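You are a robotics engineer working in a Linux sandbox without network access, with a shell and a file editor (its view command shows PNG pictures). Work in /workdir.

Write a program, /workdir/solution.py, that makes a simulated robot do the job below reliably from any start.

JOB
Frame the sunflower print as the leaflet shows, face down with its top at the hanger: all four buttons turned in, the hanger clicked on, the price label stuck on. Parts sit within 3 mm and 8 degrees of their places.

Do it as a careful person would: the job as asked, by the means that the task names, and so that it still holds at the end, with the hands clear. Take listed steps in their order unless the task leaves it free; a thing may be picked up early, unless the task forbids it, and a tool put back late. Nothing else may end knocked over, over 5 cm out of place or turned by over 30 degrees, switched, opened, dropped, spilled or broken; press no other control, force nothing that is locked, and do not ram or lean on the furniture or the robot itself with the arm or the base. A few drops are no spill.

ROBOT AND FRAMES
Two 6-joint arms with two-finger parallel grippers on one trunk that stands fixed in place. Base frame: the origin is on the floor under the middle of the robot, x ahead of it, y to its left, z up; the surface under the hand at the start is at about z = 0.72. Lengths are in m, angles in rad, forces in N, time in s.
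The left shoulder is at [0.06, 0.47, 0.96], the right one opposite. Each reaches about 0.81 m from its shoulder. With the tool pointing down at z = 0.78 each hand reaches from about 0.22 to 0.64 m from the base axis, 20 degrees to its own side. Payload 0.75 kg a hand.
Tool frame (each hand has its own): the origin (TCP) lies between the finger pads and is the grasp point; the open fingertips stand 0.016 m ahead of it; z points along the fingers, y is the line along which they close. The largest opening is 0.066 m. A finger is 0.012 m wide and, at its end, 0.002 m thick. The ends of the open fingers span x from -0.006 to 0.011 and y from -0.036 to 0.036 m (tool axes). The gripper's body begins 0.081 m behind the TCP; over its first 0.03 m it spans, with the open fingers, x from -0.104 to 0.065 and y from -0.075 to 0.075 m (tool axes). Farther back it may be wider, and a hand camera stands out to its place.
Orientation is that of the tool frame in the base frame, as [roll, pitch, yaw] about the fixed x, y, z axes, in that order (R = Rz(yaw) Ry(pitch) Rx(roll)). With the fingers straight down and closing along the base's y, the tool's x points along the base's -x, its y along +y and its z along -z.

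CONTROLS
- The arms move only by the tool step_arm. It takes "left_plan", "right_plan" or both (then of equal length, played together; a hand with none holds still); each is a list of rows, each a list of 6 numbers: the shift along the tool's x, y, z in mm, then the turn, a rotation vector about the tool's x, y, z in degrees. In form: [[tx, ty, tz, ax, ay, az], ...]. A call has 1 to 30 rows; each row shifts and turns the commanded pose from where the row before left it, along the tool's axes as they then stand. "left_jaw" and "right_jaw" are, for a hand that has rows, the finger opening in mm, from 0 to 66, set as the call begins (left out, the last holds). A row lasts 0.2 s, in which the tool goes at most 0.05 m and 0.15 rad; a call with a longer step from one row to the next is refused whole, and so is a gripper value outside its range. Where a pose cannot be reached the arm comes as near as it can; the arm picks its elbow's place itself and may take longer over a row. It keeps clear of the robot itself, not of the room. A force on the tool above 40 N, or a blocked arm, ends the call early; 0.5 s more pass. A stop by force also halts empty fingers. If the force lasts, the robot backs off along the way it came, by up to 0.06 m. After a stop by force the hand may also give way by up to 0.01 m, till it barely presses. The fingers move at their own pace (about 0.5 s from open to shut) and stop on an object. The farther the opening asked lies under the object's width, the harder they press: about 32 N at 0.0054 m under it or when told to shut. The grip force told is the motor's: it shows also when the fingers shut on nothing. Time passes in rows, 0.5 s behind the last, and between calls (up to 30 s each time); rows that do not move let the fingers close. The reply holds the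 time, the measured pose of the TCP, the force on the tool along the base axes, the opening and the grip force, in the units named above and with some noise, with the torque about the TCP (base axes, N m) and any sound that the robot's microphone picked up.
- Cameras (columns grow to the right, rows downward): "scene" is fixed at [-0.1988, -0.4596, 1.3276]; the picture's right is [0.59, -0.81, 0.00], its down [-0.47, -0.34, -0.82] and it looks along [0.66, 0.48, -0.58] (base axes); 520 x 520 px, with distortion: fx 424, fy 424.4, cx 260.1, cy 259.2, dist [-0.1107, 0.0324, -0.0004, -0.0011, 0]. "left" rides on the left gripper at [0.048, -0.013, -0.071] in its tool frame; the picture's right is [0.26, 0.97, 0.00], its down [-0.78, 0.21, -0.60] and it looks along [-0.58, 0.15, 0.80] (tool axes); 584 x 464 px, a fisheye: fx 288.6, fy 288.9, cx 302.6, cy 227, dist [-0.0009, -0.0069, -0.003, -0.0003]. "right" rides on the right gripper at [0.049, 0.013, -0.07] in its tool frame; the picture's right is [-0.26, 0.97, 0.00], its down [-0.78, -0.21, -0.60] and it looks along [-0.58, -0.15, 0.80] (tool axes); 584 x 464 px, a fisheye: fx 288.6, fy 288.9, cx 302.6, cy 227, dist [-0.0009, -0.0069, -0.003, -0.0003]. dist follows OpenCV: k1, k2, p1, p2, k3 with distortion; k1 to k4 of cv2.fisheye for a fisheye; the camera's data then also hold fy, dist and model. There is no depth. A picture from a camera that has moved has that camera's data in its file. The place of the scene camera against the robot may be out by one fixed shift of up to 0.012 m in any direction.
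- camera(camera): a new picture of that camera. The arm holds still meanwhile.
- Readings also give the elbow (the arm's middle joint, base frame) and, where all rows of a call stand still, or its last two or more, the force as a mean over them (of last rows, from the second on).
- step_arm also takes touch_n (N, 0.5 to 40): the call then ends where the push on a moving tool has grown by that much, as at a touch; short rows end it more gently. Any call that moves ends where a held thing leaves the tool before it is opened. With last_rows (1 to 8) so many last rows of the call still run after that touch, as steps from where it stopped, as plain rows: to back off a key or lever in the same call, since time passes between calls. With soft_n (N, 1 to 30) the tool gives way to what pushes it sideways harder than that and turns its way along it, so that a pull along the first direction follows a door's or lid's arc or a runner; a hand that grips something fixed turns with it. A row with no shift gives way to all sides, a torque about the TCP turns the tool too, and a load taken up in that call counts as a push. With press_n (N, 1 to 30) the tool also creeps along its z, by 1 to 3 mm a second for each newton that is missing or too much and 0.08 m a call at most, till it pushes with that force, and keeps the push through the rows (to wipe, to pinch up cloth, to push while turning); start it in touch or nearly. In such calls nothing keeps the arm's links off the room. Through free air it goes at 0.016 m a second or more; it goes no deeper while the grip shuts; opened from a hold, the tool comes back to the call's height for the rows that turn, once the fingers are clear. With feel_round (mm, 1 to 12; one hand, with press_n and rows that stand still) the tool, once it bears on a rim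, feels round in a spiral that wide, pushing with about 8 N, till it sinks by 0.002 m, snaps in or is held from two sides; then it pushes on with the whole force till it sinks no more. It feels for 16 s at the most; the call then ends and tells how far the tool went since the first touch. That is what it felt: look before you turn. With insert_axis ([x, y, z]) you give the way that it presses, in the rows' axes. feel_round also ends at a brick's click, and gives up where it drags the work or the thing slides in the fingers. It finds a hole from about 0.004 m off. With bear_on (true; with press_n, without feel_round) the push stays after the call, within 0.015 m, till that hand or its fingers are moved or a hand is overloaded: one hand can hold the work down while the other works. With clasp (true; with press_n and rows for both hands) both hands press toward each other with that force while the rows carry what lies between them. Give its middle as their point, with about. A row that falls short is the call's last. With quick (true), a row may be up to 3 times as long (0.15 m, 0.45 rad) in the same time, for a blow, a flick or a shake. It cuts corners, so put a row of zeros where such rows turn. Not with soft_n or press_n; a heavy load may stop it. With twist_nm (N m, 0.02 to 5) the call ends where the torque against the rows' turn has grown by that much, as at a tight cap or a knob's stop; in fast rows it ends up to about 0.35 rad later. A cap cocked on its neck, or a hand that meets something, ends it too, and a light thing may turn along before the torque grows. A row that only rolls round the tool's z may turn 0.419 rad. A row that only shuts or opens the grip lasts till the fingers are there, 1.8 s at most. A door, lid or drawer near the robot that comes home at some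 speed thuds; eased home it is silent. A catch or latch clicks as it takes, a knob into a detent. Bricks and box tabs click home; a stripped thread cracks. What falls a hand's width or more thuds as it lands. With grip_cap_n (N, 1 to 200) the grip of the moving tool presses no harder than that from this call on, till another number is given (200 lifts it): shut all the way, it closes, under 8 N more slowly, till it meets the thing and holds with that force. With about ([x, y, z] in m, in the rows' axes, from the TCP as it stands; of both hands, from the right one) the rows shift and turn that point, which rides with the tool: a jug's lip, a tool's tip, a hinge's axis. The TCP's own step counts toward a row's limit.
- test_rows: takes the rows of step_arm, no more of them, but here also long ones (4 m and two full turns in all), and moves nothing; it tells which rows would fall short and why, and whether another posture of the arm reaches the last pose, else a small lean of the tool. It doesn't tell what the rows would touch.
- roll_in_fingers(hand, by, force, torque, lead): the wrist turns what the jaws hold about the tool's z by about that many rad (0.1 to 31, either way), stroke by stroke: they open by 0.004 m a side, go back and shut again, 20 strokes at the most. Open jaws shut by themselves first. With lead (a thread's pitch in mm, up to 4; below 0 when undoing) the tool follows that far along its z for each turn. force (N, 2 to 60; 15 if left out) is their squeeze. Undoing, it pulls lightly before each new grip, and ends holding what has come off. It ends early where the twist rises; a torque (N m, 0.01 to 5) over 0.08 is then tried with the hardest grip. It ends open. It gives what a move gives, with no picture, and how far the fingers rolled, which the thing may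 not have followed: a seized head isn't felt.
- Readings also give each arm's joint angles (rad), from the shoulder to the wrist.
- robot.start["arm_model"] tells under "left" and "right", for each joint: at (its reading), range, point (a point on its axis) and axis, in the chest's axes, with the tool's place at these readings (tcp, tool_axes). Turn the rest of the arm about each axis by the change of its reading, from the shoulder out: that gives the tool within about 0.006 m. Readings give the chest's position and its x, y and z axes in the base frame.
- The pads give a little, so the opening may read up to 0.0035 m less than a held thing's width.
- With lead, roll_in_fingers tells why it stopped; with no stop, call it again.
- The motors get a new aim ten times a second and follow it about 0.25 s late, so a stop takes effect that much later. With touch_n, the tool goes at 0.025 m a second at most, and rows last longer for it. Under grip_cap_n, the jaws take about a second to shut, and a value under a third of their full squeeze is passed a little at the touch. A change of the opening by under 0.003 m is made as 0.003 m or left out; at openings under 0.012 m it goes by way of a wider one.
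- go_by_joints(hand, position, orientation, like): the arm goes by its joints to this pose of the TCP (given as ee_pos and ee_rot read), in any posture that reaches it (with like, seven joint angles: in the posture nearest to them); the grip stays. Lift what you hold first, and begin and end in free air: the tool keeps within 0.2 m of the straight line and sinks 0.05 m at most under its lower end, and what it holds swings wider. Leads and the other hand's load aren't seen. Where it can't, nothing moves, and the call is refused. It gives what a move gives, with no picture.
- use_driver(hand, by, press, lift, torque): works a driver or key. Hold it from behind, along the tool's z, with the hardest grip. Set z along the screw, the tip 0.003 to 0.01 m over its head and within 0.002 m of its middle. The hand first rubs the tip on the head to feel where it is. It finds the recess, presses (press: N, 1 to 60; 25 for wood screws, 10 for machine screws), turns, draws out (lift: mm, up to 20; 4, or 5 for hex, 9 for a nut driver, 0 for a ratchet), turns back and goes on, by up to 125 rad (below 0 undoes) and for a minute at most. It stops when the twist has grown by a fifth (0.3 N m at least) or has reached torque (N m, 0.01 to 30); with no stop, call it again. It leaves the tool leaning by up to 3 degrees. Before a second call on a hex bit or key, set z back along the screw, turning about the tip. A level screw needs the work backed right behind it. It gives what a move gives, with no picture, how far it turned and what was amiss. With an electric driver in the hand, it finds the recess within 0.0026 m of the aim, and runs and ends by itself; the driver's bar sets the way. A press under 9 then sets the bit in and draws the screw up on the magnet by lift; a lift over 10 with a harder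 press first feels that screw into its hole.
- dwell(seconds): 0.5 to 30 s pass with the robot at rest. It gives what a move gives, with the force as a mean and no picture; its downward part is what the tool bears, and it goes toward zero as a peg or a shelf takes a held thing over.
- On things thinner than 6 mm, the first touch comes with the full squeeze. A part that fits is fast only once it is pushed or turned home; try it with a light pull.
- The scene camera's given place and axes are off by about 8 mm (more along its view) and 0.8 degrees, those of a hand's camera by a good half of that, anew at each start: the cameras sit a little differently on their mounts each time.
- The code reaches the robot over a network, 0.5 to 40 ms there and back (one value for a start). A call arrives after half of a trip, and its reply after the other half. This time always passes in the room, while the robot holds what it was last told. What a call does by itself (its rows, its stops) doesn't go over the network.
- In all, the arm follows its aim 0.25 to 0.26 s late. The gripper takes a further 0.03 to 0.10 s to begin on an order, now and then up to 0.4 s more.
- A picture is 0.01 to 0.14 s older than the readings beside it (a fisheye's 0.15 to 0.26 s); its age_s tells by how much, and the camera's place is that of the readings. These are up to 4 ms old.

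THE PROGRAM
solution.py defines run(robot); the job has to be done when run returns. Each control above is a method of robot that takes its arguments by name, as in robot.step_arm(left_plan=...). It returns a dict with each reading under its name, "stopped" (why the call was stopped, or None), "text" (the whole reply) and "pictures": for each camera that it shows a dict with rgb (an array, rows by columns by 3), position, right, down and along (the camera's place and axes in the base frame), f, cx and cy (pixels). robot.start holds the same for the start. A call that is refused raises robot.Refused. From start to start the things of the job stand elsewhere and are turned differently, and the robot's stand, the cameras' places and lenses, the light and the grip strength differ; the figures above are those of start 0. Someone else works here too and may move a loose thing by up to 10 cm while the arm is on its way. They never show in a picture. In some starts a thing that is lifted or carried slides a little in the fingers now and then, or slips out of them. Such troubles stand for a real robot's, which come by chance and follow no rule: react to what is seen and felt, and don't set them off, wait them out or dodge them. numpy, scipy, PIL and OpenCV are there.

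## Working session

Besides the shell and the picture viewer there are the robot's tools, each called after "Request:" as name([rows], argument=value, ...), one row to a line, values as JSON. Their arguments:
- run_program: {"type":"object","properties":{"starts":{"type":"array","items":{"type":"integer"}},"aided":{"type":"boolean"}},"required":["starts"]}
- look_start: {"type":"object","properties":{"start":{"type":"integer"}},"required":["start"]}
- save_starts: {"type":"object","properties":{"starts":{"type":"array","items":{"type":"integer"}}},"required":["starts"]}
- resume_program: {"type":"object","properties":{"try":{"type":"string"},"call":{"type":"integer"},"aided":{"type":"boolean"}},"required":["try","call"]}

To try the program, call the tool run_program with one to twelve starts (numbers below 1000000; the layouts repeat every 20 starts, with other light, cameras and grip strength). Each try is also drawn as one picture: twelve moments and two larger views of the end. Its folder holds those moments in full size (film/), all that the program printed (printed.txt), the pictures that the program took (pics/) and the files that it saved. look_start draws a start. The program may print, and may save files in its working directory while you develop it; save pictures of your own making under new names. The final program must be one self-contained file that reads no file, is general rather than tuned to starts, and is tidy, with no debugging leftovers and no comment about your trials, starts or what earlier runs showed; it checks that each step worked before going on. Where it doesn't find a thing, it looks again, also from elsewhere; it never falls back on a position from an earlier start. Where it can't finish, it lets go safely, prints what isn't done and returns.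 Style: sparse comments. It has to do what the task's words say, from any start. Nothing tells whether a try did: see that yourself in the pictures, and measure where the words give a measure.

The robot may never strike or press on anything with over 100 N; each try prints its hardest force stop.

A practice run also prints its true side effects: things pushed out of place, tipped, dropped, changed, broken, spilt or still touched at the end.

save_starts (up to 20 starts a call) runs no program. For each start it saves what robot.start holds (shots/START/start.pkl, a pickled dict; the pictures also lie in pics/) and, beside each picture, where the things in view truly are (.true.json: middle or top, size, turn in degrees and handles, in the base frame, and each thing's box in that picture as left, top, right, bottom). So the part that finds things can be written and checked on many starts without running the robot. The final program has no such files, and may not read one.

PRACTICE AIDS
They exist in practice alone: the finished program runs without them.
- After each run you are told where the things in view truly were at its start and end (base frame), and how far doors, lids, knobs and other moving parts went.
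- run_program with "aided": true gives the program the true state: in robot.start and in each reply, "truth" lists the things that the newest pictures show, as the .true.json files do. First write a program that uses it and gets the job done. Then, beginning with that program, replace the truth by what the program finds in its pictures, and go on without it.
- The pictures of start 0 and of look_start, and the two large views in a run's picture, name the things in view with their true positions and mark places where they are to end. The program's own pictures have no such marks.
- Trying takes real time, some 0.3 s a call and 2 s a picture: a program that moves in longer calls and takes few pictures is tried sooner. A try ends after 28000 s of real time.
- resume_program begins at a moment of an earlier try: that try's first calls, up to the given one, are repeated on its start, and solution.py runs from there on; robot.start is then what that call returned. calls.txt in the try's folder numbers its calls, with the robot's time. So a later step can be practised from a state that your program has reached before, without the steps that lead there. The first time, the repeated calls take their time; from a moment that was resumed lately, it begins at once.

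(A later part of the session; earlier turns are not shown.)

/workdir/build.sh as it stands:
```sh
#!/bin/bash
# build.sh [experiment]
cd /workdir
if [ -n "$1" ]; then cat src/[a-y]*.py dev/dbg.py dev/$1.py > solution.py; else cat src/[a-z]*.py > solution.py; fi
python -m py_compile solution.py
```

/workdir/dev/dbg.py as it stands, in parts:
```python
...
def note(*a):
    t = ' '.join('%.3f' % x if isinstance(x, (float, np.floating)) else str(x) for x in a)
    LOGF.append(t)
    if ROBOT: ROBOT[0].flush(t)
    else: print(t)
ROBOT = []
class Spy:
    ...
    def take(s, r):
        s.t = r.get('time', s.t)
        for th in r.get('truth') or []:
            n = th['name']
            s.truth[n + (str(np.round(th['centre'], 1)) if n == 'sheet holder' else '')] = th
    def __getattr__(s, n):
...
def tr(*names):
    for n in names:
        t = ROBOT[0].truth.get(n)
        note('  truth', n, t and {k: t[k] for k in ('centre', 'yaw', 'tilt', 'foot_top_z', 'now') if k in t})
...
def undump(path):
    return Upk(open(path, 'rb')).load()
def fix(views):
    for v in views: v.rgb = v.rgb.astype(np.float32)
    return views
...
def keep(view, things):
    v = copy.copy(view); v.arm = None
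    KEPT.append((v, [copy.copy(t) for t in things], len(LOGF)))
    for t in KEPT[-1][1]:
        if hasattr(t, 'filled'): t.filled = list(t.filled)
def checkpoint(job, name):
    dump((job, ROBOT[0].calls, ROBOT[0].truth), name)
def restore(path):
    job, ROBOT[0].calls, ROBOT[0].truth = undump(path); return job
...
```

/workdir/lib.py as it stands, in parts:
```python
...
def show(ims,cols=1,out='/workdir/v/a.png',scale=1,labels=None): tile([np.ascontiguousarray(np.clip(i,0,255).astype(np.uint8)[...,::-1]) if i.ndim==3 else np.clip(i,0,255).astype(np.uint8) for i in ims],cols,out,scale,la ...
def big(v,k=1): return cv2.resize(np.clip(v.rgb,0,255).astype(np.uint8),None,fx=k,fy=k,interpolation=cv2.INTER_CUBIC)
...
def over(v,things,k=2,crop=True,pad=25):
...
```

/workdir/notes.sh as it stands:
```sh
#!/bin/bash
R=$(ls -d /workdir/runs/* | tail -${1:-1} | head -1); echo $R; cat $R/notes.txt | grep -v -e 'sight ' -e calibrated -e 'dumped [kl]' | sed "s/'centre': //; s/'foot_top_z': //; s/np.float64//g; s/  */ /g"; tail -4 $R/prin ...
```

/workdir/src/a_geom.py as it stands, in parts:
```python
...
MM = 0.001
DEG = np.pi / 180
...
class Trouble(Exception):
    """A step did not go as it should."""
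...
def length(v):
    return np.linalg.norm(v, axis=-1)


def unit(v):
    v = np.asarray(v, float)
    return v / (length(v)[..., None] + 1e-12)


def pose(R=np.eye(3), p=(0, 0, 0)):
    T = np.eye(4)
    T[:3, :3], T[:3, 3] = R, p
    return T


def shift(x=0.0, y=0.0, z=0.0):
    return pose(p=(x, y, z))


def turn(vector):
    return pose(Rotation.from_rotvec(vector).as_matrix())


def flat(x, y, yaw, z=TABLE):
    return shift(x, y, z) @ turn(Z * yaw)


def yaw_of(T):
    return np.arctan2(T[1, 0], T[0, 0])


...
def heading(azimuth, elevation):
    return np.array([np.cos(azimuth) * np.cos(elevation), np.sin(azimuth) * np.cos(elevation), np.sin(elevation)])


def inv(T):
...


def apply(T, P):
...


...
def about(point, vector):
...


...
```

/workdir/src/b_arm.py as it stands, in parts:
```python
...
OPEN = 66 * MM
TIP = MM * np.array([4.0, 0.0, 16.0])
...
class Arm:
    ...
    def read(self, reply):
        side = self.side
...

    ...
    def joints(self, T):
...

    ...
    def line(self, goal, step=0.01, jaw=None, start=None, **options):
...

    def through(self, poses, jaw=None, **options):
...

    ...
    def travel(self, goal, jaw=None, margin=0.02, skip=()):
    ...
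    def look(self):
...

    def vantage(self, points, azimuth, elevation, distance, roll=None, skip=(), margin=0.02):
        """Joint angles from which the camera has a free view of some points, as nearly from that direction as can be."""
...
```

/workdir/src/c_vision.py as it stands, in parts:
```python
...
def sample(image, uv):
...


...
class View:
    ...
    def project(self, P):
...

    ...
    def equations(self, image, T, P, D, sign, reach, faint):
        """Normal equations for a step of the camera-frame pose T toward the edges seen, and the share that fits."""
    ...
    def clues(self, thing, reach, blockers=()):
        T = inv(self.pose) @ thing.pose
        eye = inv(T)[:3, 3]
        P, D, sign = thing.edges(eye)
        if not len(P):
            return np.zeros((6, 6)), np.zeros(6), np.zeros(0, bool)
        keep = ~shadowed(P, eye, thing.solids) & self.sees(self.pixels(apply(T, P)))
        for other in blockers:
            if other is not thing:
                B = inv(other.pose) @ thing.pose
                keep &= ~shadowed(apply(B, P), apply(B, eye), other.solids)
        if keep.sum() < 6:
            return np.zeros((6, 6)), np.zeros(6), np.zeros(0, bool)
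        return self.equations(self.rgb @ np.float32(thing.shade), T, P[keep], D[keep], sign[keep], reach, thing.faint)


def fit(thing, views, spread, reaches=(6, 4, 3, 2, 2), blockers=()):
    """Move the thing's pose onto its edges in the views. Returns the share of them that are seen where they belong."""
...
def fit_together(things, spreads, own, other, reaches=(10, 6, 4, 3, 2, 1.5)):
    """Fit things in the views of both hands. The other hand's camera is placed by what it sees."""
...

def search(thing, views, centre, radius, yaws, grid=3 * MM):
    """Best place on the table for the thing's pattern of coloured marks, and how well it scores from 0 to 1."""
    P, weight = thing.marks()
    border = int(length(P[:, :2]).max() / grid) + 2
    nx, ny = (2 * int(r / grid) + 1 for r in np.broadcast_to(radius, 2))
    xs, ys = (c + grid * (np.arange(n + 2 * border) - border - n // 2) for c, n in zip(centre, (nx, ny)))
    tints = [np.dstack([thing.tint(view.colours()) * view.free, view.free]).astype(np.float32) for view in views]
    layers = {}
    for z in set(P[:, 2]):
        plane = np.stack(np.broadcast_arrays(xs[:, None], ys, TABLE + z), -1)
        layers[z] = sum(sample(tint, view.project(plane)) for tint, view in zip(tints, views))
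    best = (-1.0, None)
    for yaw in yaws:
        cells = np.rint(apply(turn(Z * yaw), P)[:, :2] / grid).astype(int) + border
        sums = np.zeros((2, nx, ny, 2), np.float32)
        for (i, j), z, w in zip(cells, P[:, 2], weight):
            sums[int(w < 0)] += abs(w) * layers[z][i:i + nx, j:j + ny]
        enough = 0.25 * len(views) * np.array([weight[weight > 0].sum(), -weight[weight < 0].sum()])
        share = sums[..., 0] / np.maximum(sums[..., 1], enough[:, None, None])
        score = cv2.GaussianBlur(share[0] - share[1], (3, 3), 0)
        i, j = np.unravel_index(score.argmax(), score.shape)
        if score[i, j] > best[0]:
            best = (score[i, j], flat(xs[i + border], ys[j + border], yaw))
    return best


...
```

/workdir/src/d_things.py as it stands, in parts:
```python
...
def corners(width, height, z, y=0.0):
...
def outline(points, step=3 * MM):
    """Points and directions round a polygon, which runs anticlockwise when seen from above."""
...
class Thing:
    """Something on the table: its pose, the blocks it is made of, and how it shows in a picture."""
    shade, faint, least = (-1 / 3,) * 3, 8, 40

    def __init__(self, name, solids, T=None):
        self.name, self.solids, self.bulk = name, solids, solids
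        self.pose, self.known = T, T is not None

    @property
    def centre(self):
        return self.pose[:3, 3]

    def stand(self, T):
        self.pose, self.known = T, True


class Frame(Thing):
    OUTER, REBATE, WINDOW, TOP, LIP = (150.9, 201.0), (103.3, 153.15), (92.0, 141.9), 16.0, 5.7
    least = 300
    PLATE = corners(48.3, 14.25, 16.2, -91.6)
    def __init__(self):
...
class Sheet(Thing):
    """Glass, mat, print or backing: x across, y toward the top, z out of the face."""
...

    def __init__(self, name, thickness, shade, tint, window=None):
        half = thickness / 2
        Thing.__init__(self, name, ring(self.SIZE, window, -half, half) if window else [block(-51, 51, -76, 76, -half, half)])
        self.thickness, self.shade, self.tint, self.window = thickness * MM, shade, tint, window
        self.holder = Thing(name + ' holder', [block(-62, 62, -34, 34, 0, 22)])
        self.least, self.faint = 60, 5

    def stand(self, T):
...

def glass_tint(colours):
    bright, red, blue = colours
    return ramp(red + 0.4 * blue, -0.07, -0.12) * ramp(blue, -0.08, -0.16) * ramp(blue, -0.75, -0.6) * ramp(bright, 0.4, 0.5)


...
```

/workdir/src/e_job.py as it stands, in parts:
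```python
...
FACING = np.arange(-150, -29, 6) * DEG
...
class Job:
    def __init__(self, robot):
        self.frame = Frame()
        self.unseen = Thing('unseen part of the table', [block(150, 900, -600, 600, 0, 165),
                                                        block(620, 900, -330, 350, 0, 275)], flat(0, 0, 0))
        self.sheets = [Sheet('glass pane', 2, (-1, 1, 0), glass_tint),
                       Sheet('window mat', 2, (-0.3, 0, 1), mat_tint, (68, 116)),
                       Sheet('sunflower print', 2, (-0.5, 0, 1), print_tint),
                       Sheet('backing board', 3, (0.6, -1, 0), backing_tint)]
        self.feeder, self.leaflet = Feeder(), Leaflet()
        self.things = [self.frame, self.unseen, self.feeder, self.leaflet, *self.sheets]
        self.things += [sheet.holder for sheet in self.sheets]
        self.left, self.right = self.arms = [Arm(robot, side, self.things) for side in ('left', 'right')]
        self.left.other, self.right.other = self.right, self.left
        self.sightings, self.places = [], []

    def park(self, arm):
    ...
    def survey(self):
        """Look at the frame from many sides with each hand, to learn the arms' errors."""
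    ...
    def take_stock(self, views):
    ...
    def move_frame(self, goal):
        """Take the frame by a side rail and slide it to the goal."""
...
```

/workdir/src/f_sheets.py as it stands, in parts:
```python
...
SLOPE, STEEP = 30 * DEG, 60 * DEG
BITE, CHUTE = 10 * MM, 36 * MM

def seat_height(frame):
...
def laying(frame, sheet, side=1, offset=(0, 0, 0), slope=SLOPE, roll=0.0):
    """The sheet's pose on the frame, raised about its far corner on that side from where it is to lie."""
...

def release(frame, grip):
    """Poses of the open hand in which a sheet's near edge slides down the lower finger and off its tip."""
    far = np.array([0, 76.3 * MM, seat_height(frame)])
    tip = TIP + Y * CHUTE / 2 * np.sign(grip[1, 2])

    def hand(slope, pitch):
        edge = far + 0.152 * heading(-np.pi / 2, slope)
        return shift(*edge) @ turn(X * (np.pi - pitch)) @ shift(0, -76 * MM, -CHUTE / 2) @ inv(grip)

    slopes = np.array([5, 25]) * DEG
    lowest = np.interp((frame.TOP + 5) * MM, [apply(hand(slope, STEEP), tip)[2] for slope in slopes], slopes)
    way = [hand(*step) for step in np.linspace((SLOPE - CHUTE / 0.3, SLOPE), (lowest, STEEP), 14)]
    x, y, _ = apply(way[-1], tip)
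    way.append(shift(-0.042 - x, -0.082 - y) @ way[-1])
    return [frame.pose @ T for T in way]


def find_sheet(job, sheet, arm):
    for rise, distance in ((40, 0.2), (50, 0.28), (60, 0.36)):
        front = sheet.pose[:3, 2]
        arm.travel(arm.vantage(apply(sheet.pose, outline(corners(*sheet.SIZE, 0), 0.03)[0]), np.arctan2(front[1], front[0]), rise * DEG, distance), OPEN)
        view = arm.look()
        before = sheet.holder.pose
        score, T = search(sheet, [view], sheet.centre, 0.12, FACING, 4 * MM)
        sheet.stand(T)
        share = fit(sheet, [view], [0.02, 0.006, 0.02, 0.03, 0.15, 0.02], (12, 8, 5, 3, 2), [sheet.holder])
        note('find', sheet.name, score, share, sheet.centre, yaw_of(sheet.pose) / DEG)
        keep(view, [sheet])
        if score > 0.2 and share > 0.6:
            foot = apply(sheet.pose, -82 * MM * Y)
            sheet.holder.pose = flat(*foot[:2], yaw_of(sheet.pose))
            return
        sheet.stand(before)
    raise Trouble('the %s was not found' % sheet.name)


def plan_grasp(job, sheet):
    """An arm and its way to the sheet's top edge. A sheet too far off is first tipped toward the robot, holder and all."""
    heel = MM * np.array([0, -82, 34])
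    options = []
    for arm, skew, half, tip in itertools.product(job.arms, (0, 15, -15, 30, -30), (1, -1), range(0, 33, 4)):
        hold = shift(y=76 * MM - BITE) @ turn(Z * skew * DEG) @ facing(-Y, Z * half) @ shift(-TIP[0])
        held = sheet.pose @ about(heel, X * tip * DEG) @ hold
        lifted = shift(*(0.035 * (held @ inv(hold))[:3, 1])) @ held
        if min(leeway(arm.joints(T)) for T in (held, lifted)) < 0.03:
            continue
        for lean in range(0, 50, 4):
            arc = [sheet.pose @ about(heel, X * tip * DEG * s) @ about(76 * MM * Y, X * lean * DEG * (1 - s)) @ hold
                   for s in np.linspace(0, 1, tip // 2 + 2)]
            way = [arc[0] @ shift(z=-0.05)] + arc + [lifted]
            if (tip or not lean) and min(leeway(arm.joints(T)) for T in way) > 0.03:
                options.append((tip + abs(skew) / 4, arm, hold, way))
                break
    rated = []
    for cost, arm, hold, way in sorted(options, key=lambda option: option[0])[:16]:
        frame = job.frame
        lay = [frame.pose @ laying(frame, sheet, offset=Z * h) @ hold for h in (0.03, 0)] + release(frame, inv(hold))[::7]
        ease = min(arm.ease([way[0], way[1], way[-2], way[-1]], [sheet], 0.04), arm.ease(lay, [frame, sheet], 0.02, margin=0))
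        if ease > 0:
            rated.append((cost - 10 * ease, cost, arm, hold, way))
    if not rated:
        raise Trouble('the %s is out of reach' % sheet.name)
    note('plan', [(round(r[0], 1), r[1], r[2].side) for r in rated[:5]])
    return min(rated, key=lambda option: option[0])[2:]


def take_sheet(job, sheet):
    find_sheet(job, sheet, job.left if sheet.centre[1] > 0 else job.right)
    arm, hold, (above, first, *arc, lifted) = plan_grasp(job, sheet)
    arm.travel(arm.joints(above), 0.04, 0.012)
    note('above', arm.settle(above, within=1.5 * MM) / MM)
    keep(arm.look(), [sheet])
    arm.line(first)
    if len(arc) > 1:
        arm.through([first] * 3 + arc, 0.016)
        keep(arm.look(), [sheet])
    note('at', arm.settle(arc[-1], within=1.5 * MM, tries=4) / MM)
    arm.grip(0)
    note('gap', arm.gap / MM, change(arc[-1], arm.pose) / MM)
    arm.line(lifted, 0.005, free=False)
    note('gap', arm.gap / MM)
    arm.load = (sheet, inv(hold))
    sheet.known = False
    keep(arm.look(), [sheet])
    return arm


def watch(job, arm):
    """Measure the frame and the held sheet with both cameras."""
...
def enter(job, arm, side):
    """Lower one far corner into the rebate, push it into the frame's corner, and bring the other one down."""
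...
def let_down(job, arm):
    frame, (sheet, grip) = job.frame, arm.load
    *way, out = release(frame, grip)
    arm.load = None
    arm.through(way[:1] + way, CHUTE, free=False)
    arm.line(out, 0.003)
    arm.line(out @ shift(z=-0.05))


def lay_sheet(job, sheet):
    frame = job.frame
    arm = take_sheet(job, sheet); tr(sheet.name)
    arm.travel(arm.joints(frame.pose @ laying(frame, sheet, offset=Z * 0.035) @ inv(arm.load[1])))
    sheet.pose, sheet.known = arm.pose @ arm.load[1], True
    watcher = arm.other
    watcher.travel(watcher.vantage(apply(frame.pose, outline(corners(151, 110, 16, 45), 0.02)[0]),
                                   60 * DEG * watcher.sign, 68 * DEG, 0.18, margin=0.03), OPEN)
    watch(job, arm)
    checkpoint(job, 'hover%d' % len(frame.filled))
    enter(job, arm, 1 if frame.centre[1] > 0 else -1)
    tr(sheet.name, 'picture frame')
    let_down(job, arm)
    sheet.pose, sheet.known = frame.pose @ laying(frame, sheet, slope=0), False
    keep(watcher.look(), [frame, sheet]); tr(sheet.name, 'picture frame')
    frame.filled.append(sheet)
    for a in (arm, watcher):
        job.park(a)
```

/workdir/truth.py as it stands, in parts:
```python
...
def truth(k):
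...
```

```bash
cd /workdir && ./notes.sh | grep -v -e settle -e 'gap' -e ' at ' -e above -e dumped
```

```text
/workdir/runs/019_start7
[61 146s] find glass pane 0.965 0.937 [0.5007 0.3033 0.8015] -84.088
[61 146s] plan [((-5.4), 0.0, 'left'), ((-0.3), 3.75, 'left'), ((-0.6), 3.75, 'left'), ((0.0), 3.75, 'left'), ((-1.4), 4.0, 'left')]
[67 158s] truth glass pane {[0.496, 0.304, 0.835], 'yaw': -84.0, 'tilt': 89, [0.759, 0.911]}
[72 174s] watch [0.76 0.97] [ 3.3 -6.5 1.5 7. 2.6 51.8] corners [[-47.5, 84.0, 33.6], [54.3, 79.7, 36.1]] frame [419.4 -2. 719.9] -89.697
[76 177s] watch [0.85 0.94] [ -0.9 0.1 0. -10.6 -6. -5.3] corners [[-47.1, 70.1, 19.5], [54.4, 70.5, 29.6]] frame [419. -1.5 719.6] -89.684
[80 179s] watch [0.83 0.88] [ 0.2 -0.7 0.1 -0.4 -2.5 -2.2] corners [[-47.1, 70.3, 9.6], [54.4, 70.5, 19.8]] frame [419.5 -1.5 719.9] -89.610
[83 183s] watch [0.86 0.94] [ 0.5 0.5 -0.2 0.9 -1.2 -1.5] corners [[-52.4, 74.7, 5.6], [49.6, 75.0, 4.8]] frame [424.5 0.7 720. ] -89.783
[83 183s] truth glass pane {[0.432, 0.003, 0.765], 'yaw': -89.0, 'tilt': 30, [0.726, 0.804]}
[83 183s] truth picture frame {[0.422, 0.003, 0.728], 'yaw': -89.0, 'tilt': 0, [0.72, 0.736]}
[87 193s] truth glass pane {[0.423, 0.004, 0.726], 'yaw': -91.0, 'tilt': 0, [0.725, 0.727]}
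[87 193s] truth picture frame {[0.423, 0.004, 0.728], 'yaw': -90.0, 'tilt': 0, [0.72, 0.736]}
[91 209s] find window mat 0.722 0.579 [ 0.547 -0.2557 0.7998] -105.354
[93 212s] find window mat 0.852 0.905 [ 0.5223 -0.3365 0.8007] -114.477
[93 212s] plan [((-4.7), 0.0, 'right'), ((-2.2), 3.75, 'right'), ((-0.7), 4.0, 'right'), ((1.8), 7.75, 'right')]
[101 225s] truth window mat {[0.516, -0.336, 0.836], 'yaw': -114.0, 'tilt': 92, [0.76, 0.912]}
[106 241s] watch [0.9 0.98] [ 2.4 3.4 4.9 -52.7 -11.3 4.5] corners [[-48.1, 65.9, 37.1], [53.9, 66.9, 37.4]] frame [425.9 2.6 719.8] -90.677
[113 246s] watch [0.89 0.99] [ -0.1 -0.7 0.8 -27.2 3.8 -2. ] corners [[-55.0, 68.6, 29.0], [46.2, 68.6, 16.0]] frame [426.4 2.3 719.6] -90.446
[124 256s] watch [0.88 1. ] [-0.5 0.1 -0.7 6.9 3.2 1.3] corners [[-54.1, 71.5, 22.8], [47.2, 71.6, 10.9]] frame [426.1 3. 719.7] -90.502
[127 260s] watch [0.93 0.99] [-1.1 0. -0.8 1.2 -2.1 4. ] corners [[-50.2, 76.4, 8.1], [51.8, 75.9, 8.4]] frame [430.2 1.5 719.8] -90.262
[127 260s] truth window mat {[0.438, 0.001, 0.766], 'yaw': -90.0, 'tilt': 29, [0.727, 0.805]}
[127 260s] truth picture frame {[0.428, 0.002, 0.728], 'yaw': -90.0, 'tilt': 0, [0.72, 0.736]}
[131 270s] truth window mat {[0.428, 0.002, 0.729], 'yaw': -90.0, 'tilt': 0, [0.727, 0.73]}
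[131 270s] truth picture frame {[0.428, 0.002, 0.728], 'yaw': -90.0, 'tilt': 0, [0.72, 0.736]}
[135 287s] find sunflower print 0.873 0.730 [0.6475 0.3102 0.7976] -112.097
[135 287s] plan [((3.1), 8.0, 'left'), ((7.8), 11.75, 'left'), ((7.5), 11.75, 'left'), ((8.0), 11.75, 'left'), ((7.1), 12.0, 'left')]
[148 307s] truth sunflower print {[0.628, 0.316, 0.834], 'yaw': -112.0, 'tilt': 85, [0.758, 0.909]}
[153 325s] watch [0.96 1. ] [ 0.4 0.4 -0.1 9.9 7. -9.2] corners [[-54.1, 76.4, 45.7], [47.9, 78.2, 44.9]] frame [431.1 0.6 720. ] -90.410
[159 330s] watch [0.93 1. ] [ 0.6 -0.1 -0.2 -6. -5.9 -2.1] corners [[-54.7, 69.2, 28.5], [46.7, 69.5, 17.3]] frame [431.5 -0.1 720.5] -90.525
[165 334s] watch [0.94 1. ] [-0. -0. 0. 1.6 -3. -0.5] corners [[-53.5, 70.4, 21.7], [47.9, 70.1, 10.5]] frame [431.5 0.9 720. ] -90.363
[168 338s] watch [0.95 1. ] [ -0.1 0.3 0.2 -10.1 -4.1 -2.7] corners [[-50.3, 75.2, 10.4], [51.7, 75.2, 10.3]] frame [436.7 -3.6 719.9] -90.320
[168 338s] truth sunflower print {[0.444, -0.002, 0.769], 'yaw': -90.0, 'tilt': 30, [0.73, 0.808]}
[168 338s] truth picture frame {[0.434, -0.002, 0.728], 'yaw': -90.0, 'tilt': 0, [0.72, 0.736]}
[172 348s] truth sunflower print {[0.432, -0.002, 0.734], 'yaw': -90.0, 'tilt': 2, [0.73, 0.738]}
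[172 348s] truth picture frame {[0.434, -0.002, 0.728], 'yaw': -90.0, 'tilt': 0, [0.72, 0.736]}
[176 366s] find backing board 0.998 0.975 [ 0.7338 -0.3137 0.8019] -100.060
[176 366s] plan [((16.0), 19.75, 'right'), ((16.2), 20.0, 'right'), ((20.0), 23.75, 'right'), ((20.2), 24.0, 'right'), ((24.0), 27.75, 'right')]
[194 390s] truth backing board {[0.699, -0.307, 0.841], 'yaw': -100.0, 'tilt': 74, [0.767, 0.914]}
[199 408s] watch [0.92 0.73] [ -0.8 -1.5 -1.3 -1.9 -33.2 15.3] corners [[-50.7, 76.8, 50.0], [51.2, 74.4, 47.7]] frame [435.8 -2.9 719.8] -90.483
[210 418s] watch [0.94 0.87] [ 1.9 1.3 2.6 -11.7 22.4 -4.8] corners [[-48.1, 66.7, 18.4], [53.4, 68.6, 28.9]] frame [436.1 -3.4 719.4] -90.464
[218 424s] watch [0.85 0.85] [-0.7 -0.1 0.5 1.3 2.5 -1.9] corners [[-46.8, 70.4, 12.0], [54.9, 70.5, 20.9]] frame [435.5 -1.7 718.4] -90.365
[221 428s] watch [0.88 0.67] [ 0.7 -0.7 0.3 5.6 -1.9 -1.6] corners [[-51.7, 75.5, 11.3], [50.3, 75.2, 11.5]] frame [440.2 0.8 718.6] -90.151
[221 428s] truth backing board {[0.447, 0.002, 0.77], 'yaw': -90.0, 'tilt': 29, [0.731, 0.809]}
[221 428s] truth picture frame {[0.438, 0.001, 0.728], 'yaw': -90.0, 'tilt': 0, [0.72, 0.736]}
[225 438s] truth backing board {[0.438, 0.003, 0.736], 'yaw': -91.0, 'tilt': 2, [0.732, 0.741]}
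[225 438s] truth picture frame {[0.438, 0.002, 0.728], 'yaw': -90.0, 'tilt': 0, [0.72, 0.736]}
```

```bash
cd /workdir && python - <<'E'
s=open('src/f_sheets.py').read()
a=s.index("def release("); b=s.index("def find_sheet(")
s=s[:a]+'''def release(frame, grip, cant=30 * DEG):
    """Poses of the open hand in which a sheet's near edge slides down a corner of the lower finger and off its tip."""
    far = np.array([0, 76.3 * MM, seat_height(frame)])
    tip = TIP + Y * CHUTE / 2 * np.sign(grip[1, 2])

    def hand(slope, pitch, roll):
        edge = far + 0.152 * heading(-np.pi / 2, slope)
        return shift(*edge) @ turn(X * (np.pi - pitch)) @ shift(0, -76 * MM, -CHUTE / 2) @ inv(grip) @ about(tip, Z * roll)

    slopes = np.array([5, 25]) * DEG
    lowest = np.interp((frame.TOP + 5) * MM, [apply(hand(slope, STEEP, cant), tip)[2] for slope in slopes], slopes)
    way = [hand(*step) for step in np.linspace((SLOPE - CHUTE / 0.3, SLOPE, 0), (lowest, STEEP, cant), 14)]
    x, y, _ = apply(way[-1], tip)
    way.append(shift(-0.042 - x, -0.082 - y) @ way[-1])
    return [frame.pose @ T for T in way]


'''+s[b:]
s=s.replace("10 * MM, 36 * MM","10 * MM, 46 * MM")
open('src/f_sheets.py','w').write(s)
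E
grep hover2 runs/019_start7/notes.txt
cat > dev/s7.py <<'E'
@experiment
def run(robot):
    job = restore('/workdir/runs/019_start7/hover2.pkl')
    arm = job.left; frame = job.frame
    enter(job, arm, 1)
    checkpoint(job, 'in')
    sheet, grip = arm.load
    *way, out = release(frame, grip)
    note(arm.joints(way[-1]))
    arm.load = None
    def state():
        v = arm.look(); keep(v, [frame]); t = robot.truth[sheet.name]; f = robot.truth['picture frame']
        tip = apply(inv(frame.pose) @ arm.pose, TIP + Y * CHUTE / 2 * np.sign(grip[1, 2])) / MM
        y = (t['centre'][0] - f['centre'][0]) / MM - 76 * np.cos(t['tilt'] * DEG); z = t['foot_top_z'][1] / MM - 722
        note('tip', tip.round(1), 'edge %.0f %.0f' % (y, z), 'L %.1f' % np.hypot(tip[1] - y, tip[2] - z), f['centre'], t['centre'], t['yaw'])
    arm.through(way[:1] + way, CHUTE, free=False); state()
    for k in range(1, 11):
        arm.line(frame.pose @ shift(0, -0.0025 * k) @ inv(frame.pose) @ way[-1], 0.002); state()
E
./build.sh s7
```

```text
[153 325s] dumped hover2
```

Request:
resume_program(try="runs/019_start7", call=153, aided=true)

```text
start 7: the program ran to its end; ended at 362 s after 40 calls; force stops 0; side effects: framing mat is still touched; picture: runs/020_start7/film.png
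truly, at the start (base frame, m): picture frame middle [0.476, 0.002, 0.728], turned -82.0 degrees; glass pane middle [0.496, 0.304, 0.802], turned -83.0 degrees; window mat middle [0.516, -0.334, 0.802], turned -114.0 degrees; sunflower print middle [0.634, 0.315, 0.802], turned -107.0 degrees; backing board middle [0.732, -0.311, 0.802], turned -99.0 degrees; price label middle [0.31, -0.364, 0.795], turned -81.0 degrees; picture hanger middle [0.311, 0.279, 0.725], turned -180.0 degrees; left turn button middle [0.47, 0.062, 0.741], turned to 0.0 degrees (shut 0.0, open 90.0); hanger block middle [0.39, 0.24, 0.729], turned -90.0 degrees; top turn button middle [0.398, -0.061, 0.741], turned to 0.0 degrees (shut 0.0, open 90.0); bottom turn button middle [0.558, 0.033, 0.741], turned to 0.0 degrees (shut 0.0, open 90.0); right turn button middle [0.482, -0.058, 0.741], turned to 0.0 degrees (shut 0.0, open 90.0); label feeder middle [0.355, -0.357, 0.757], turned -81.0 degrees; sheet holder middle [0.497, 0.304, 0.731], turned -83.0 degrees; sheet holder middle [0.515, -0.333, 0.731], turned -114.0 degrees; sheet holder middle [0.635, 0.314, 0.731], turned -107.0 degrees
truly, at the end (base frame, m): picture frame middle [0.428, -0.003, 0.728], turned -88.0 degrees; glass pane middle [0.39, 0.036, 0.746], turned -98.0 degrees; window mat middle [0.405, 0.022, 0.747], turned -97.0 degrees; sunflower print middle [0.435, -0.011, 0.746], turned -88.0 degrees; backing board middle [0.732, -0.311, 0.802], turned -99.0 degrees; price label middle [0.31, -0.364, 0.795], turned -81.0 degrees; picture hanger middle [0.311, 0.279, 0.725], turned -180.0 degrees; top turn button middle [0.344, -0.057, 0.741], turned to 0.0 degrees (shut 0.0, open 90.0); right turn button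 middle [0.428, -0.063, 0.741], turned to 0.0 degrees (shut 0.0, open 90.0); left turn button middle [0.428, 0.058, 0.741], turned to -0.0 degrees (shut 0.0, open 90.0); bottom turn button middle [0.513, 0.02, 0.741], turned to 0.0 degrees (shut 0.0, open 90.0); hanger block middle [0.39, 0.24, 0.729], turned -90.0 degrees; sheet holder middle [0.514, -0.333, 0.731], turned -114.0 degrees; label feeder middle [0.355, -0.357, 0.757], turned -81.0 degrees; framing leaflet middle [0.816, -0.01, 0.853], turned -88.0 degrees; sheet holder middle [0.496, 0.305, 0.731], turned -84.0 degrees
truly, parts that move: left turn button turns from 0 (shut) to 90 (open) degrees: 0 at the start, 0 to 0 on the way, -0 at the end; top turn button turns from 0 (shut) to 90 (open) degrees: 0 at the start, 0 to 0 on the way, 0 at the end; bottom turn button turns from 0 (shut) to 90 (open) degrees: 0 at the start, 0 to 0 on the way, 0 at the end; right turn button turns from 0 (shut) to 90 (open) degrees: 0 at the start, 0 to 0 on the way, 0 at the end
```

```bash
cd /workdir && ./notes.sh
```

```text
/workdir/runs/020_start7
[162 334s] settle 2.732
[164 334s] watch [0.59 0.98] [ -3. -1.3 2. -7.8 -17.3 -9.8] corners [[-56.1, 72.1, 29.5], [43.9, 69.1, 9.6]] frame [430.7 1. 723.4] -88.351
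[166 337s] settle 0.463
[168 337s] watch [0.61 0.99] [ 1.7 -2.4 2.8 -1.7 -5.2 1.5] corners [[-54.9, 71.8, 23.4], [46.2, 70.7, 9.5]] frame [430.5 -2. 719.2] -88.232
[171 341s] watch [0.57 0.99] [ 2.2 2.4 -4. 22. -1.6 -5.6] corners [[-46.9, 82.8, 15.3], [54.6, 83.0, 24.9]] frame [431.8 -4.7 719.5] -88.208
[171 341s] dumped in
[171 341s] [-1.138 0.936 1.1632 0.5915 0.8923 0.5654]
[173 345s] tip [ -1.4 -54.9 25.8] edge -67 52 L 28.7 [0.429, -0.003, 0.728] [0.437, -0.007, 0.755] -89.000
[175 346s] tip [ -0.9 -57.1 24.7] edge -67 49 L 26.1 [0.429, -0.003, 0.728] [0.437, -0.008, 0.753] -89.000
[177 348s] tip [ -1.3 -59.2 25.1] edge -67 46 L 22.3 [0.429, -0.003, 0.728] [0.437, -0.008, 0.752] -89.000
[179 350s] tip [ -2.3 -60.9 25. ] edge -67 44 L 19.9 [0.428, -0.003, 0.728] [0.436, -0.008, 0.751] -89.000
[181 352s] tip [ -2.9 -63.8 25. ] edge -67 41 L 16.4 [0.428, -0.003, 0.728] [0.436, -0.008, 0.749] -89.000
[183 354s] tip [ -2.6 -69.8 25.5] edge -67 32 L 6.9 [0.428, -0.003, 0.728] [0.436, -0.01, 0.745] -89.000
[185 355s] tip [ -0.9 -71.4 24.7] edge -68 30 L 6.5 [0.428, -0.003, 0.728] [0.436, -0.011, 0.745] -89.000
[187 357s] tip [ -2.2 -74.7 24.7] edge -68 33 L 10.4 [0.428, -0.003, 0.728] [0.435, -0.011, 0.746] -88.000
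[189 358s] tip [ -0.5 -78. 24.6] edge -68 34 L 13.4 [0.428, -0.003, 0.728] [0.435, -0.011, 0.746] -88.000
[191 360s] tip [ -0.4 -78.4 24.5] edge -68 34 L 13.8 [0.428, -0.003, 0.728] [0.435, -0.011, 0.746] -88.000
[193 362s] tip [ -0.7 -80. 24.4] edge -68 34 L 15.2 [0.428, -0.003, 0.728] [0.435, -0.011, 0.746] -88.000
```

```bash
cd /workdir && python - <<'E'
from lib import *
K=undump('runs/019_start7/kept.pkl'); fix([k[0] for k in K])
for i,(v,t,n) in enumerate(K): print(i,v.arm,[x.name[:5] for x in t],end=';')
i=[i for i,k in enumerate(K) if k[1][0].name.startswith('sun')]
ims=[over(K[i[0]][0],K[i[0]][1],3)[:700,:700], big(K[i[0]][0],3)[:700,420:1120], big(K[i[3]][0],1.2), big(K[i[3]+2][0],1.2)]
show(ims,2)
E
```

```text
0 None ['glass'];1 None ['glass'];2 None ['glass'];3 None ['frame', 'glass'];4 None ['frame', 'glass'];5 None ['frame', 'glass'];6 None ['frame', 'glass'];7 None ['frame', 'glass'];8 None ['frame', 'glass'];9 None ['frame', 'glass'];10 None ['frame', 'glass'];11 None ['frame', 'glass'];12 None ['windo'];13 None ['windo'];14 None ['windo'];15 None ['windo'];16 None ['frame', 'windo'];17 None ['frame', 'windo'];18 None ['frame', 'windo'];19 None ['frame', 'windo'];20 None ['frame', 'windo'];21 None ['frame', 'windo'];22 None ['frame', 'windo'];23 None ['frame', 'windo'];24 None ['frame', 'windo'];25 None ['sunfl'];26 None ['sunfl'];27 None ['sunfl'];28 None ['sunfl'];29 None ['frame', 'sunfl'];30 None ['frame', 'sunfl'];31 None ['frame', 'sunfl'];32 None ['frame', 'sunfl'];33 None ['frame', 'sunfl'];34 None ['frame', 'sunfl'];35 None ['frame', 'sunfl'];36 None ['frame', 'sunfl'];37 None ['frame', 'sunfl'];38 None ['backi'];39 None ['backi'];40 None ['backi'];41 None ['backi'];42 None ['frame', 'backi'];43 None ['frame', 'backi'];44 None ['frame', 'backi'];45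 None ['frame', 'backi'];46 None ['frame', 'backi'];47 None ['frame', 'backi'];48 None ['frame', 'backi'];49 None ['frame', 'backi'];50 None ['frame', 'backi'];
```

View /workdir/v/a.png

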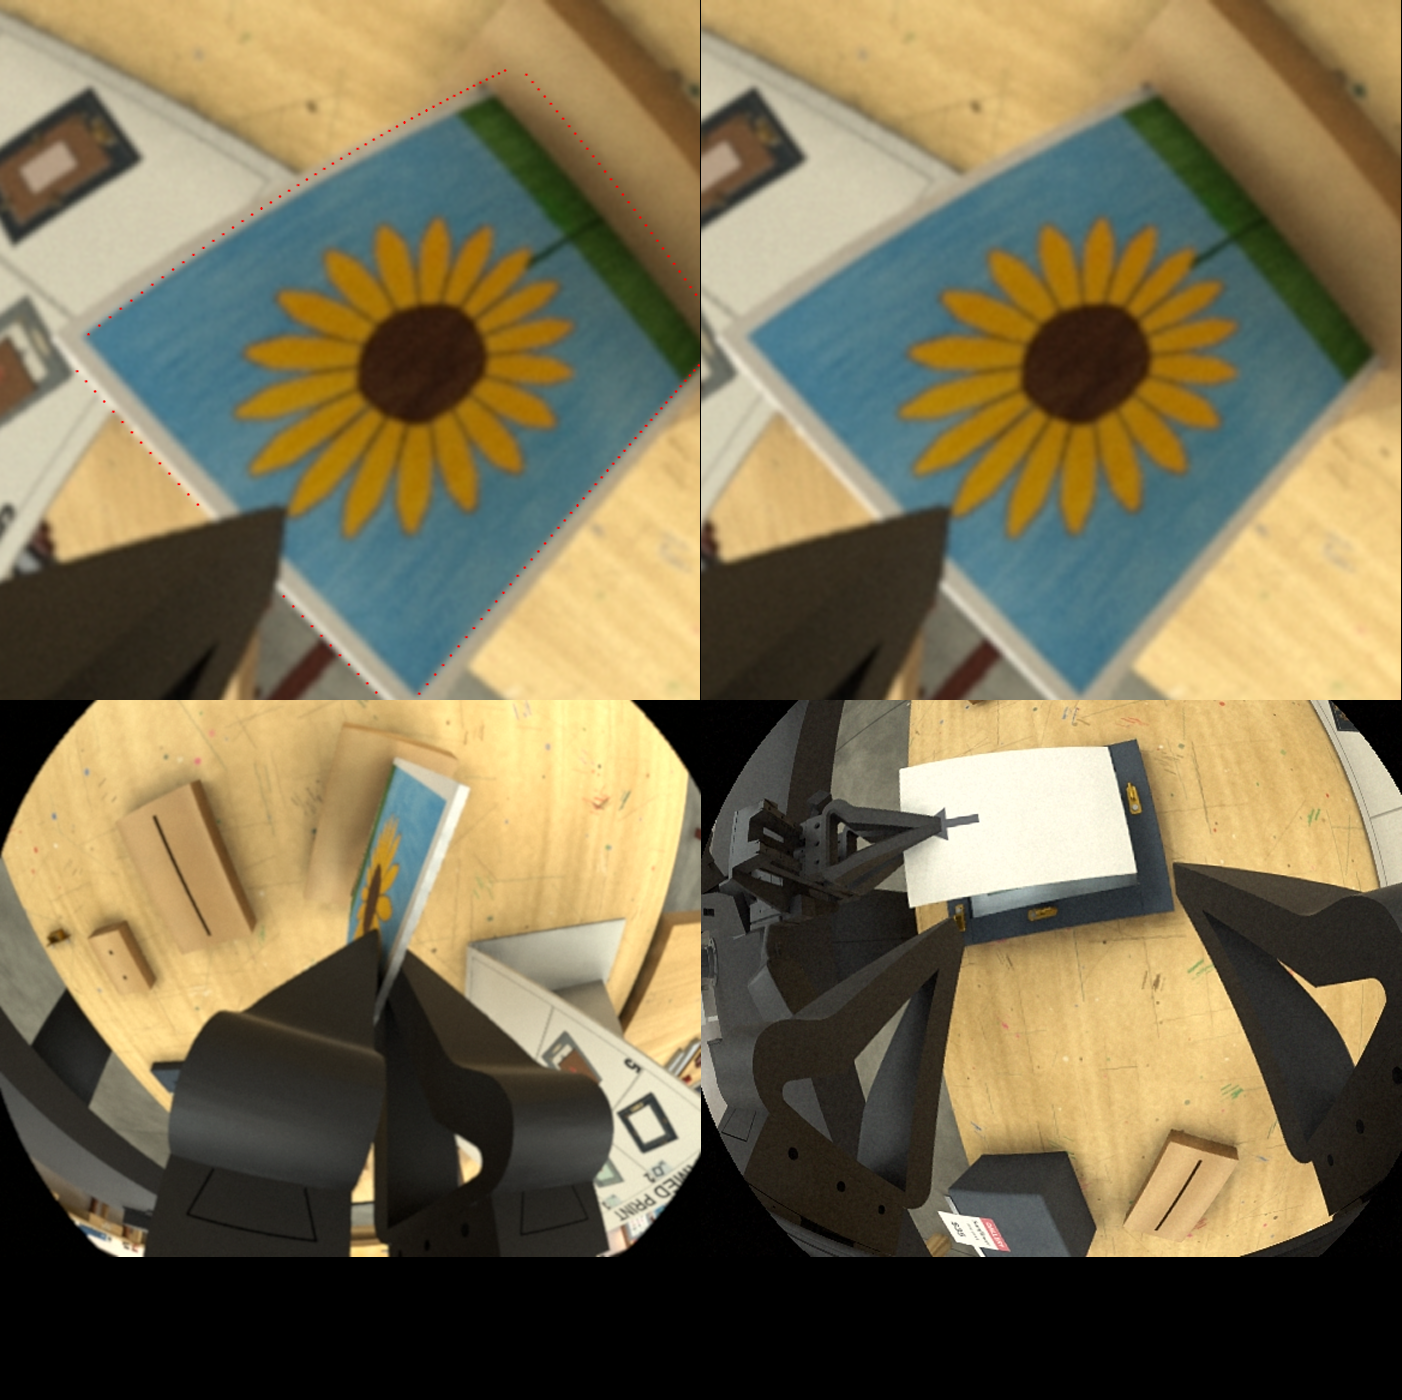

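```bash
cd /workdir && python - <<'E'
from lib import *
K=undump('runs/019_start7/kept.pkl'); fix([k[0] for k in K])
ims=[]
for i,z in ((25,1),(17,-1),(13,1)):
    v,t,_=K[i]; s=t[-1]
    xs,ys=np.meshgrid(np.arange(-62,62,.2),np.arange(88,-88,-.2))
    P=np.stack([xs,ys,xs*0+z],-1)*MM
    im=np.ascontiguousarray(np.clip(sample(v.rgb,v.project(apply(s.pose,P))),0,255).astype(np.uint8))
    for x in range(-60,61,10): cv2.line(im,(int((x+62)*5),435),(int((x+62)*5),445),(255,0,0),1)
    for y in range(-80,81,10): cv2.line(im,(305,int((88-y)*5)),(315,int((88-y)*5)),(255,0,0),1)
    ims.append(im)
    g=im.astype(float)@[-.5,0,1]
    def pk(p,ax):
        d=np.convolve(p,[1,1,1,0,-1,-1,-1],'same'); a=np.abs(d); k=[j for j in range(8,len(p)-8) if a[j]==a[j-7:j+8].max() and a[j]>12]; return [(round(ax[j],1),int(d[j])) for j in k]
    print(i,pk(g[110:140].mean(0) if i==25 else g[380:420].mean(0),xs[0])); print(pk(g[:,160:200].mean(1) if i!=25 else g[:,480:520].mean(1),ys[:,0]))
show(ims,3,scale=.7)
E
```

```text
25 [(np.float64(-50.4), 29), (np.float64(-6.0), -105), (np.float64(-2.6), 93), (np.float64(5.4), -91), (np.float64(8.6), 96), (np.float64(50.6), -31), (np.float64(55.2), 15)]
[(np.float64(76.6), 27), (np.float64(74.8), -31), (np.float64(71.2), 33), (np.float64(1.0), -16), (np.float64(-1.2), 15), (np.float64(-43.8), -41)]
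17 [(np.float64(-59.2), 18), (np.float64(-51.2), 70), (np.float64(-34.0), -75), (np.float64(-1.0), -27), (np.float64(3.4), -33), (np.float64(6.6), 27), (np.float64(21.2), -15), (np.float64(33.4), 82)]
[(np.float64(76.0), 95), (np.float64(57.2), -89), (np.float64(51.4), -24), (np.float64(49.2), -23), (np.float64(37.2), 13), (np.float64(34.8), 45), (np.float64(32.8), -21), (np.float64(30.6), 17), (np.float64(28.2), -19), (np.float64(24.2), -28), (np.float64(21.4), 51), (np.float64(17.4), 16), (np.float64(1.2), -14), (np.float64(-1.2), 13), (np.float64(-57.2), 49), (np.float64(-76.0), -49), (np.float64(-82.2), -12)]
13 [(np.float64(-51.2), 41), (np.float64(-33.2), -37), (np.float64(34.0), 23), (np.float64(36.6), 15), (np.float64(51.4), -23), (np.float64(54.2), -18)]
[(np.float64(82.8), 17), (np.float64(77.4), 83), (np.float64(75.0), -35), (np.float64(57.4), -30), (np.float64(-61.0), 46), (np.float64(-65.8), -50)]
```

View /workdir/v/a.png

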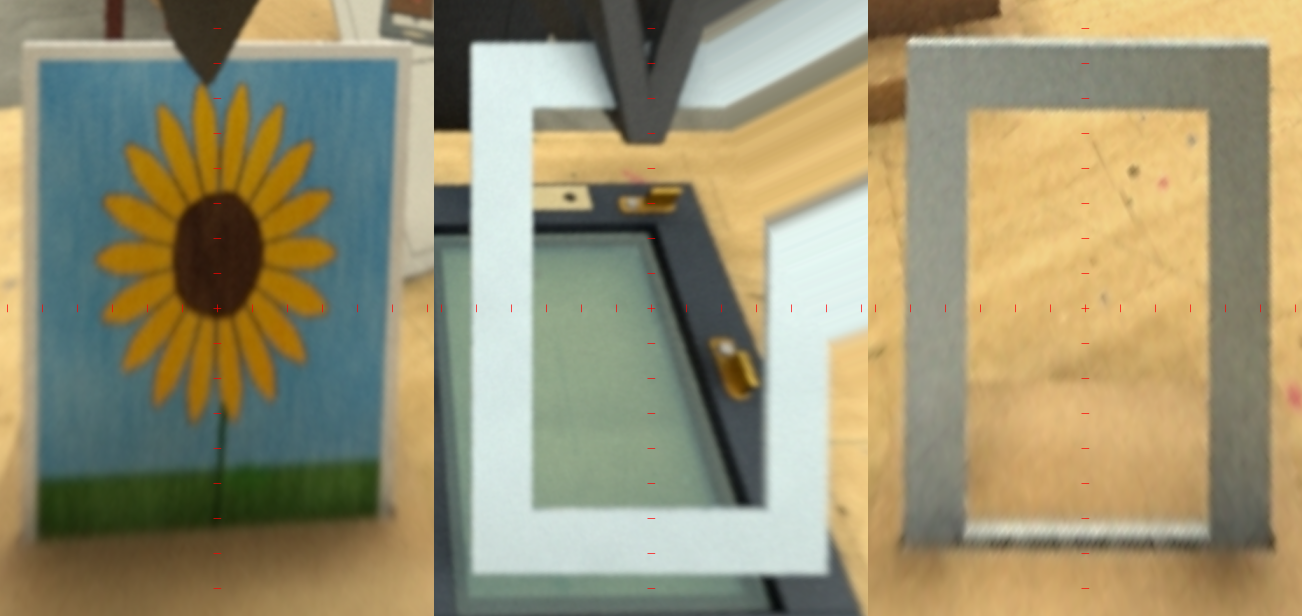

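```bash
cd /workdir && python - <<'E'
s=open('src/d_things.py').read()
s=s.replace("""    shade, faint, least = (-1 / 3,) * 3, 8, 40
""","""    contrast, faint, least = (-1 / 3,) * 3, 8, 40
""")
s=s.replace("""    def stand(self, T):
        self.pose, self.known = T, True
""","""    def stand(self, T):
        self.pose, self.known = T, True

    def shade(self, eye):
        \"\"\"Weights of red, green and blue that make it brighter than what is around it.\"\"\"
        return self.contrast
""")
s=s.replace("def __init__(self, name, thickness, shade, tint, window=None):","def __init__(self, name, thickness, contrast, tint, window=None):")
s=s.replace("self.thickness, self.shade, self.tint, self.window = thickness * MM, shade, tint, window","self.thickness, self.contrast, self.tint, self.window = thickness * MM, contrast, tint, window")
s=s.replace("self.least, self.faint = 60, 5","self.least, self.faint = 180 if window else 100, 5")
s=s.replace('''def glass_tint(''','''class Print(Sheet):
    """Its face shows a picture within a white border."""

    def shade(self, eye):
        return (-1, 1, 0) if eye[2] > 0 else self.contrast

    def edges(self, eye):
        if eye[2] < 0:
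            return Sheet.edges(self, eye)
        P, D = outline(corners(94, 144, 1))
        clear = unit(eye - P)[:, 2] > 0.3
        return P[clear], D[clear], np.ones(clear.sum())


def glass_tint(''')
open('src/d_things.py','w').write(s)
s=open('src/c_vision.py').read()
s=s.replace("        return self.equations(self.rgb @ np.float32(thing.shade), T, P[keep], D[keep], sign[keep], reach, thing.faint)",
"        image = self.rgb @ np.float32(thing.shade(eye))\n        return self.equations(image, T, P[keep], D[keep], sign[keep], reach, thing.faint)")
s=s.replace("def search(thing, views, centre, radius, yaws, grid=3 * MM):","def search(thing, views, centre, radius, yaws, grid=3 * MM, seen=0.25):").replace("enough = 0.25 * len","enough = seen * len")
open('src/c_vision.py','w').write(s)
s=open('src/e_job.py').read()
s=s.replace("(68, 116)","(68, 114)").replace("Sheet('sunflower","Print('sunflower")
open('src/e_job.py','w').write(s)
s=open('src/f_sheets.py').read()
s=s.replace("BITE, CHUTE = 10 * MM, 46 * MM","BITE, CHUTE = 4 * MM, 38 * MM")
a=s.index("        before = sheet.holder.pose"); b=s.index("def plan_grasp")
s=s[:a]+'''        before, fits = sheet.holder.pose, []
        for guess in (before, search(sheet, [view], sheet.centre, 0.12, FACING, 4 * MM, 0.7)[1]):
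            sheet.stand(guess)
            share = fit(sheet, [view], [0.02, 0.004, 0.02, 0.02, 0.15, 0.02], (12, 8, 5, 3, 2), [sheet.holder])
            fits.append((share, sheet.pose))
        share, sheet.pose = max(fits, key=lambda option: option[0])
        note('find', sheet.name, [round(f[0], 2) for f in fits], sheet.centre, yaw_of(sheet.pose) / DEG); tr(sheet.name)
        keep(view, [sheet])
        if share > 0.7:
            sheet.holder.pose = flat(*apply(sheet.pose, -82 * MM * Y)[:2], yaw_of(sheet.pose))
            return
        sheet.stand(before)
    raise Trouble('the %s was not found' % sheet.name)


'''+s[b:]
s=s.replace("    keep(arm.look(), [sheet])\n    return arm","    keep(arm.look(), [sheet]); trh(sheet)\n    return arm")
s=s.replace("        keep(arm.look(), [sheet])\n","")
s=s.replace("    keep(arm.look(), [sheet])\n    arm.line(first)","    arm.line(first)")
a=s.index("def lay_sheet(")
s=s[:a]+'''def overlook(job, arm, margin=0.02):
    frame = job.frame
    arm.travel(arm.vantage(apply(frame.pose, outline(corners(151, 150, 16, 25), 0.02)[0]),
                           yaw_of(frame.pose) + (90 + 70 * arm.sign) * DEG, 68 * DEG, 0.18, margin=margin), OPEN)


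def inspect(job, sheet, first):
    """Where the sheet has come to lie, as seen from both sides."""
    frame = job.frame
    other = first.look()
    job.park(first)
    overlook(job, first.other)
    own = first.other.look()
    fit(frame, [own], np.repeat([0.01, 0.02], 3), (12, 8, 5))
    sheet.pose = frame.pose @ laying(frame, sheet, slope=0)
    shares = fit_together([frame, sheet], [np.repeat([5 * MM, 0.02], 3), np.repeat([5 * MM, 0.04], 3)], own, other)
    miss = apply(inv(frame.pose) @ sheet.pose, corners(*sheet.SIZE, 0)) - apply(laying(frame, sheet, slope=0), corners(*sheet.SIZE, 0))
    note('inspect', np.round(shares, 2), (miss / MM).round(1).tolist())
    keep(own, [frame, sheet]); keep(other, [frame, sheet])
    return miss


def lay_sheet(job, sheet):
    frame = job.frame
    arm = take_sheet(job, sheet); tr(sheet.name)
    arm.travel(arm.joints(frame.pose @ laying(frame, sheet, offset=Z * 0.035) @ inv(arm.load[1])))
    sheet.pose, sheet.known = arm.pose @ arm.load[1], True
    overlook(job, arm.other, 0.03)
    watch(job, arm)
    enter(job, arm, 1 if frame.centre[1] > 0 else -1)
    let_down(job, arm)
    sheet.known = False
    arm.travel(arm.joints(shift(0, 0.15 * arm.sign, 0.08) @ arm.pose))
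    inspect(job, sheet, arm.other); tr(sheet.name, 'picture frame')
    frame.filled.append(sheet)
'''
s=s.replace("    arm.travel(arm.joints(shift(0, 0.15 * arm.sign, 0.08) @ arm.pose))\n","")
s=s.replace("arm.line(out @ shift(z=-0.05))","arm.line(out @ shift(z=-0.06))")
open('src/f_sheets.py','w').write(s)
s=open('dev/dbg.py').read()
s+='''def trh(sheet):
    hs = [t for n, t in ROBOT[0].truth.items() if n.startswith('sheet holder')]
    t = min(hs, key=lambda t: length(np.array(t['centre'])[:2] - sheet.holder.pose[:2, 3]))
    note('  holder', t['centre'], t['yaw'], t['tilt'])
'''
s=s.replace("""            s.truth[n + (str(np.round(th['centre'], 1)) if n == 'sheet holder' else '')] = th""","""            if n == 'sheet holder':
                near = [k for k, t in s.truth.items() if k.startswith(n) and length(np.subtract(t['centre'], th['centre'])[:2]) < 0.05]
                n = near[0] if near else n + str(len(s.truth))
            s.truth[n] = th""")
open('dev/dbg.py','w').write(s)
E
cat > dev/s6.py <<'E'
@experiment
def run(robot):
    job = Job(robot)
    job.take_stock(job.survey())
    job.move_frame(flat(0.41, 0, -90 * DEG))
    for a in job.arms: job.park(a)
    checkpoint(job, 'squared')
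    for sheet in job.sheets:
        lay_sheet(job, sheet)
    for a in job.arms: job.park(a)
    checkpoint(job, 'filled')
E
./build.sh s6
```

```text
(no output)
```

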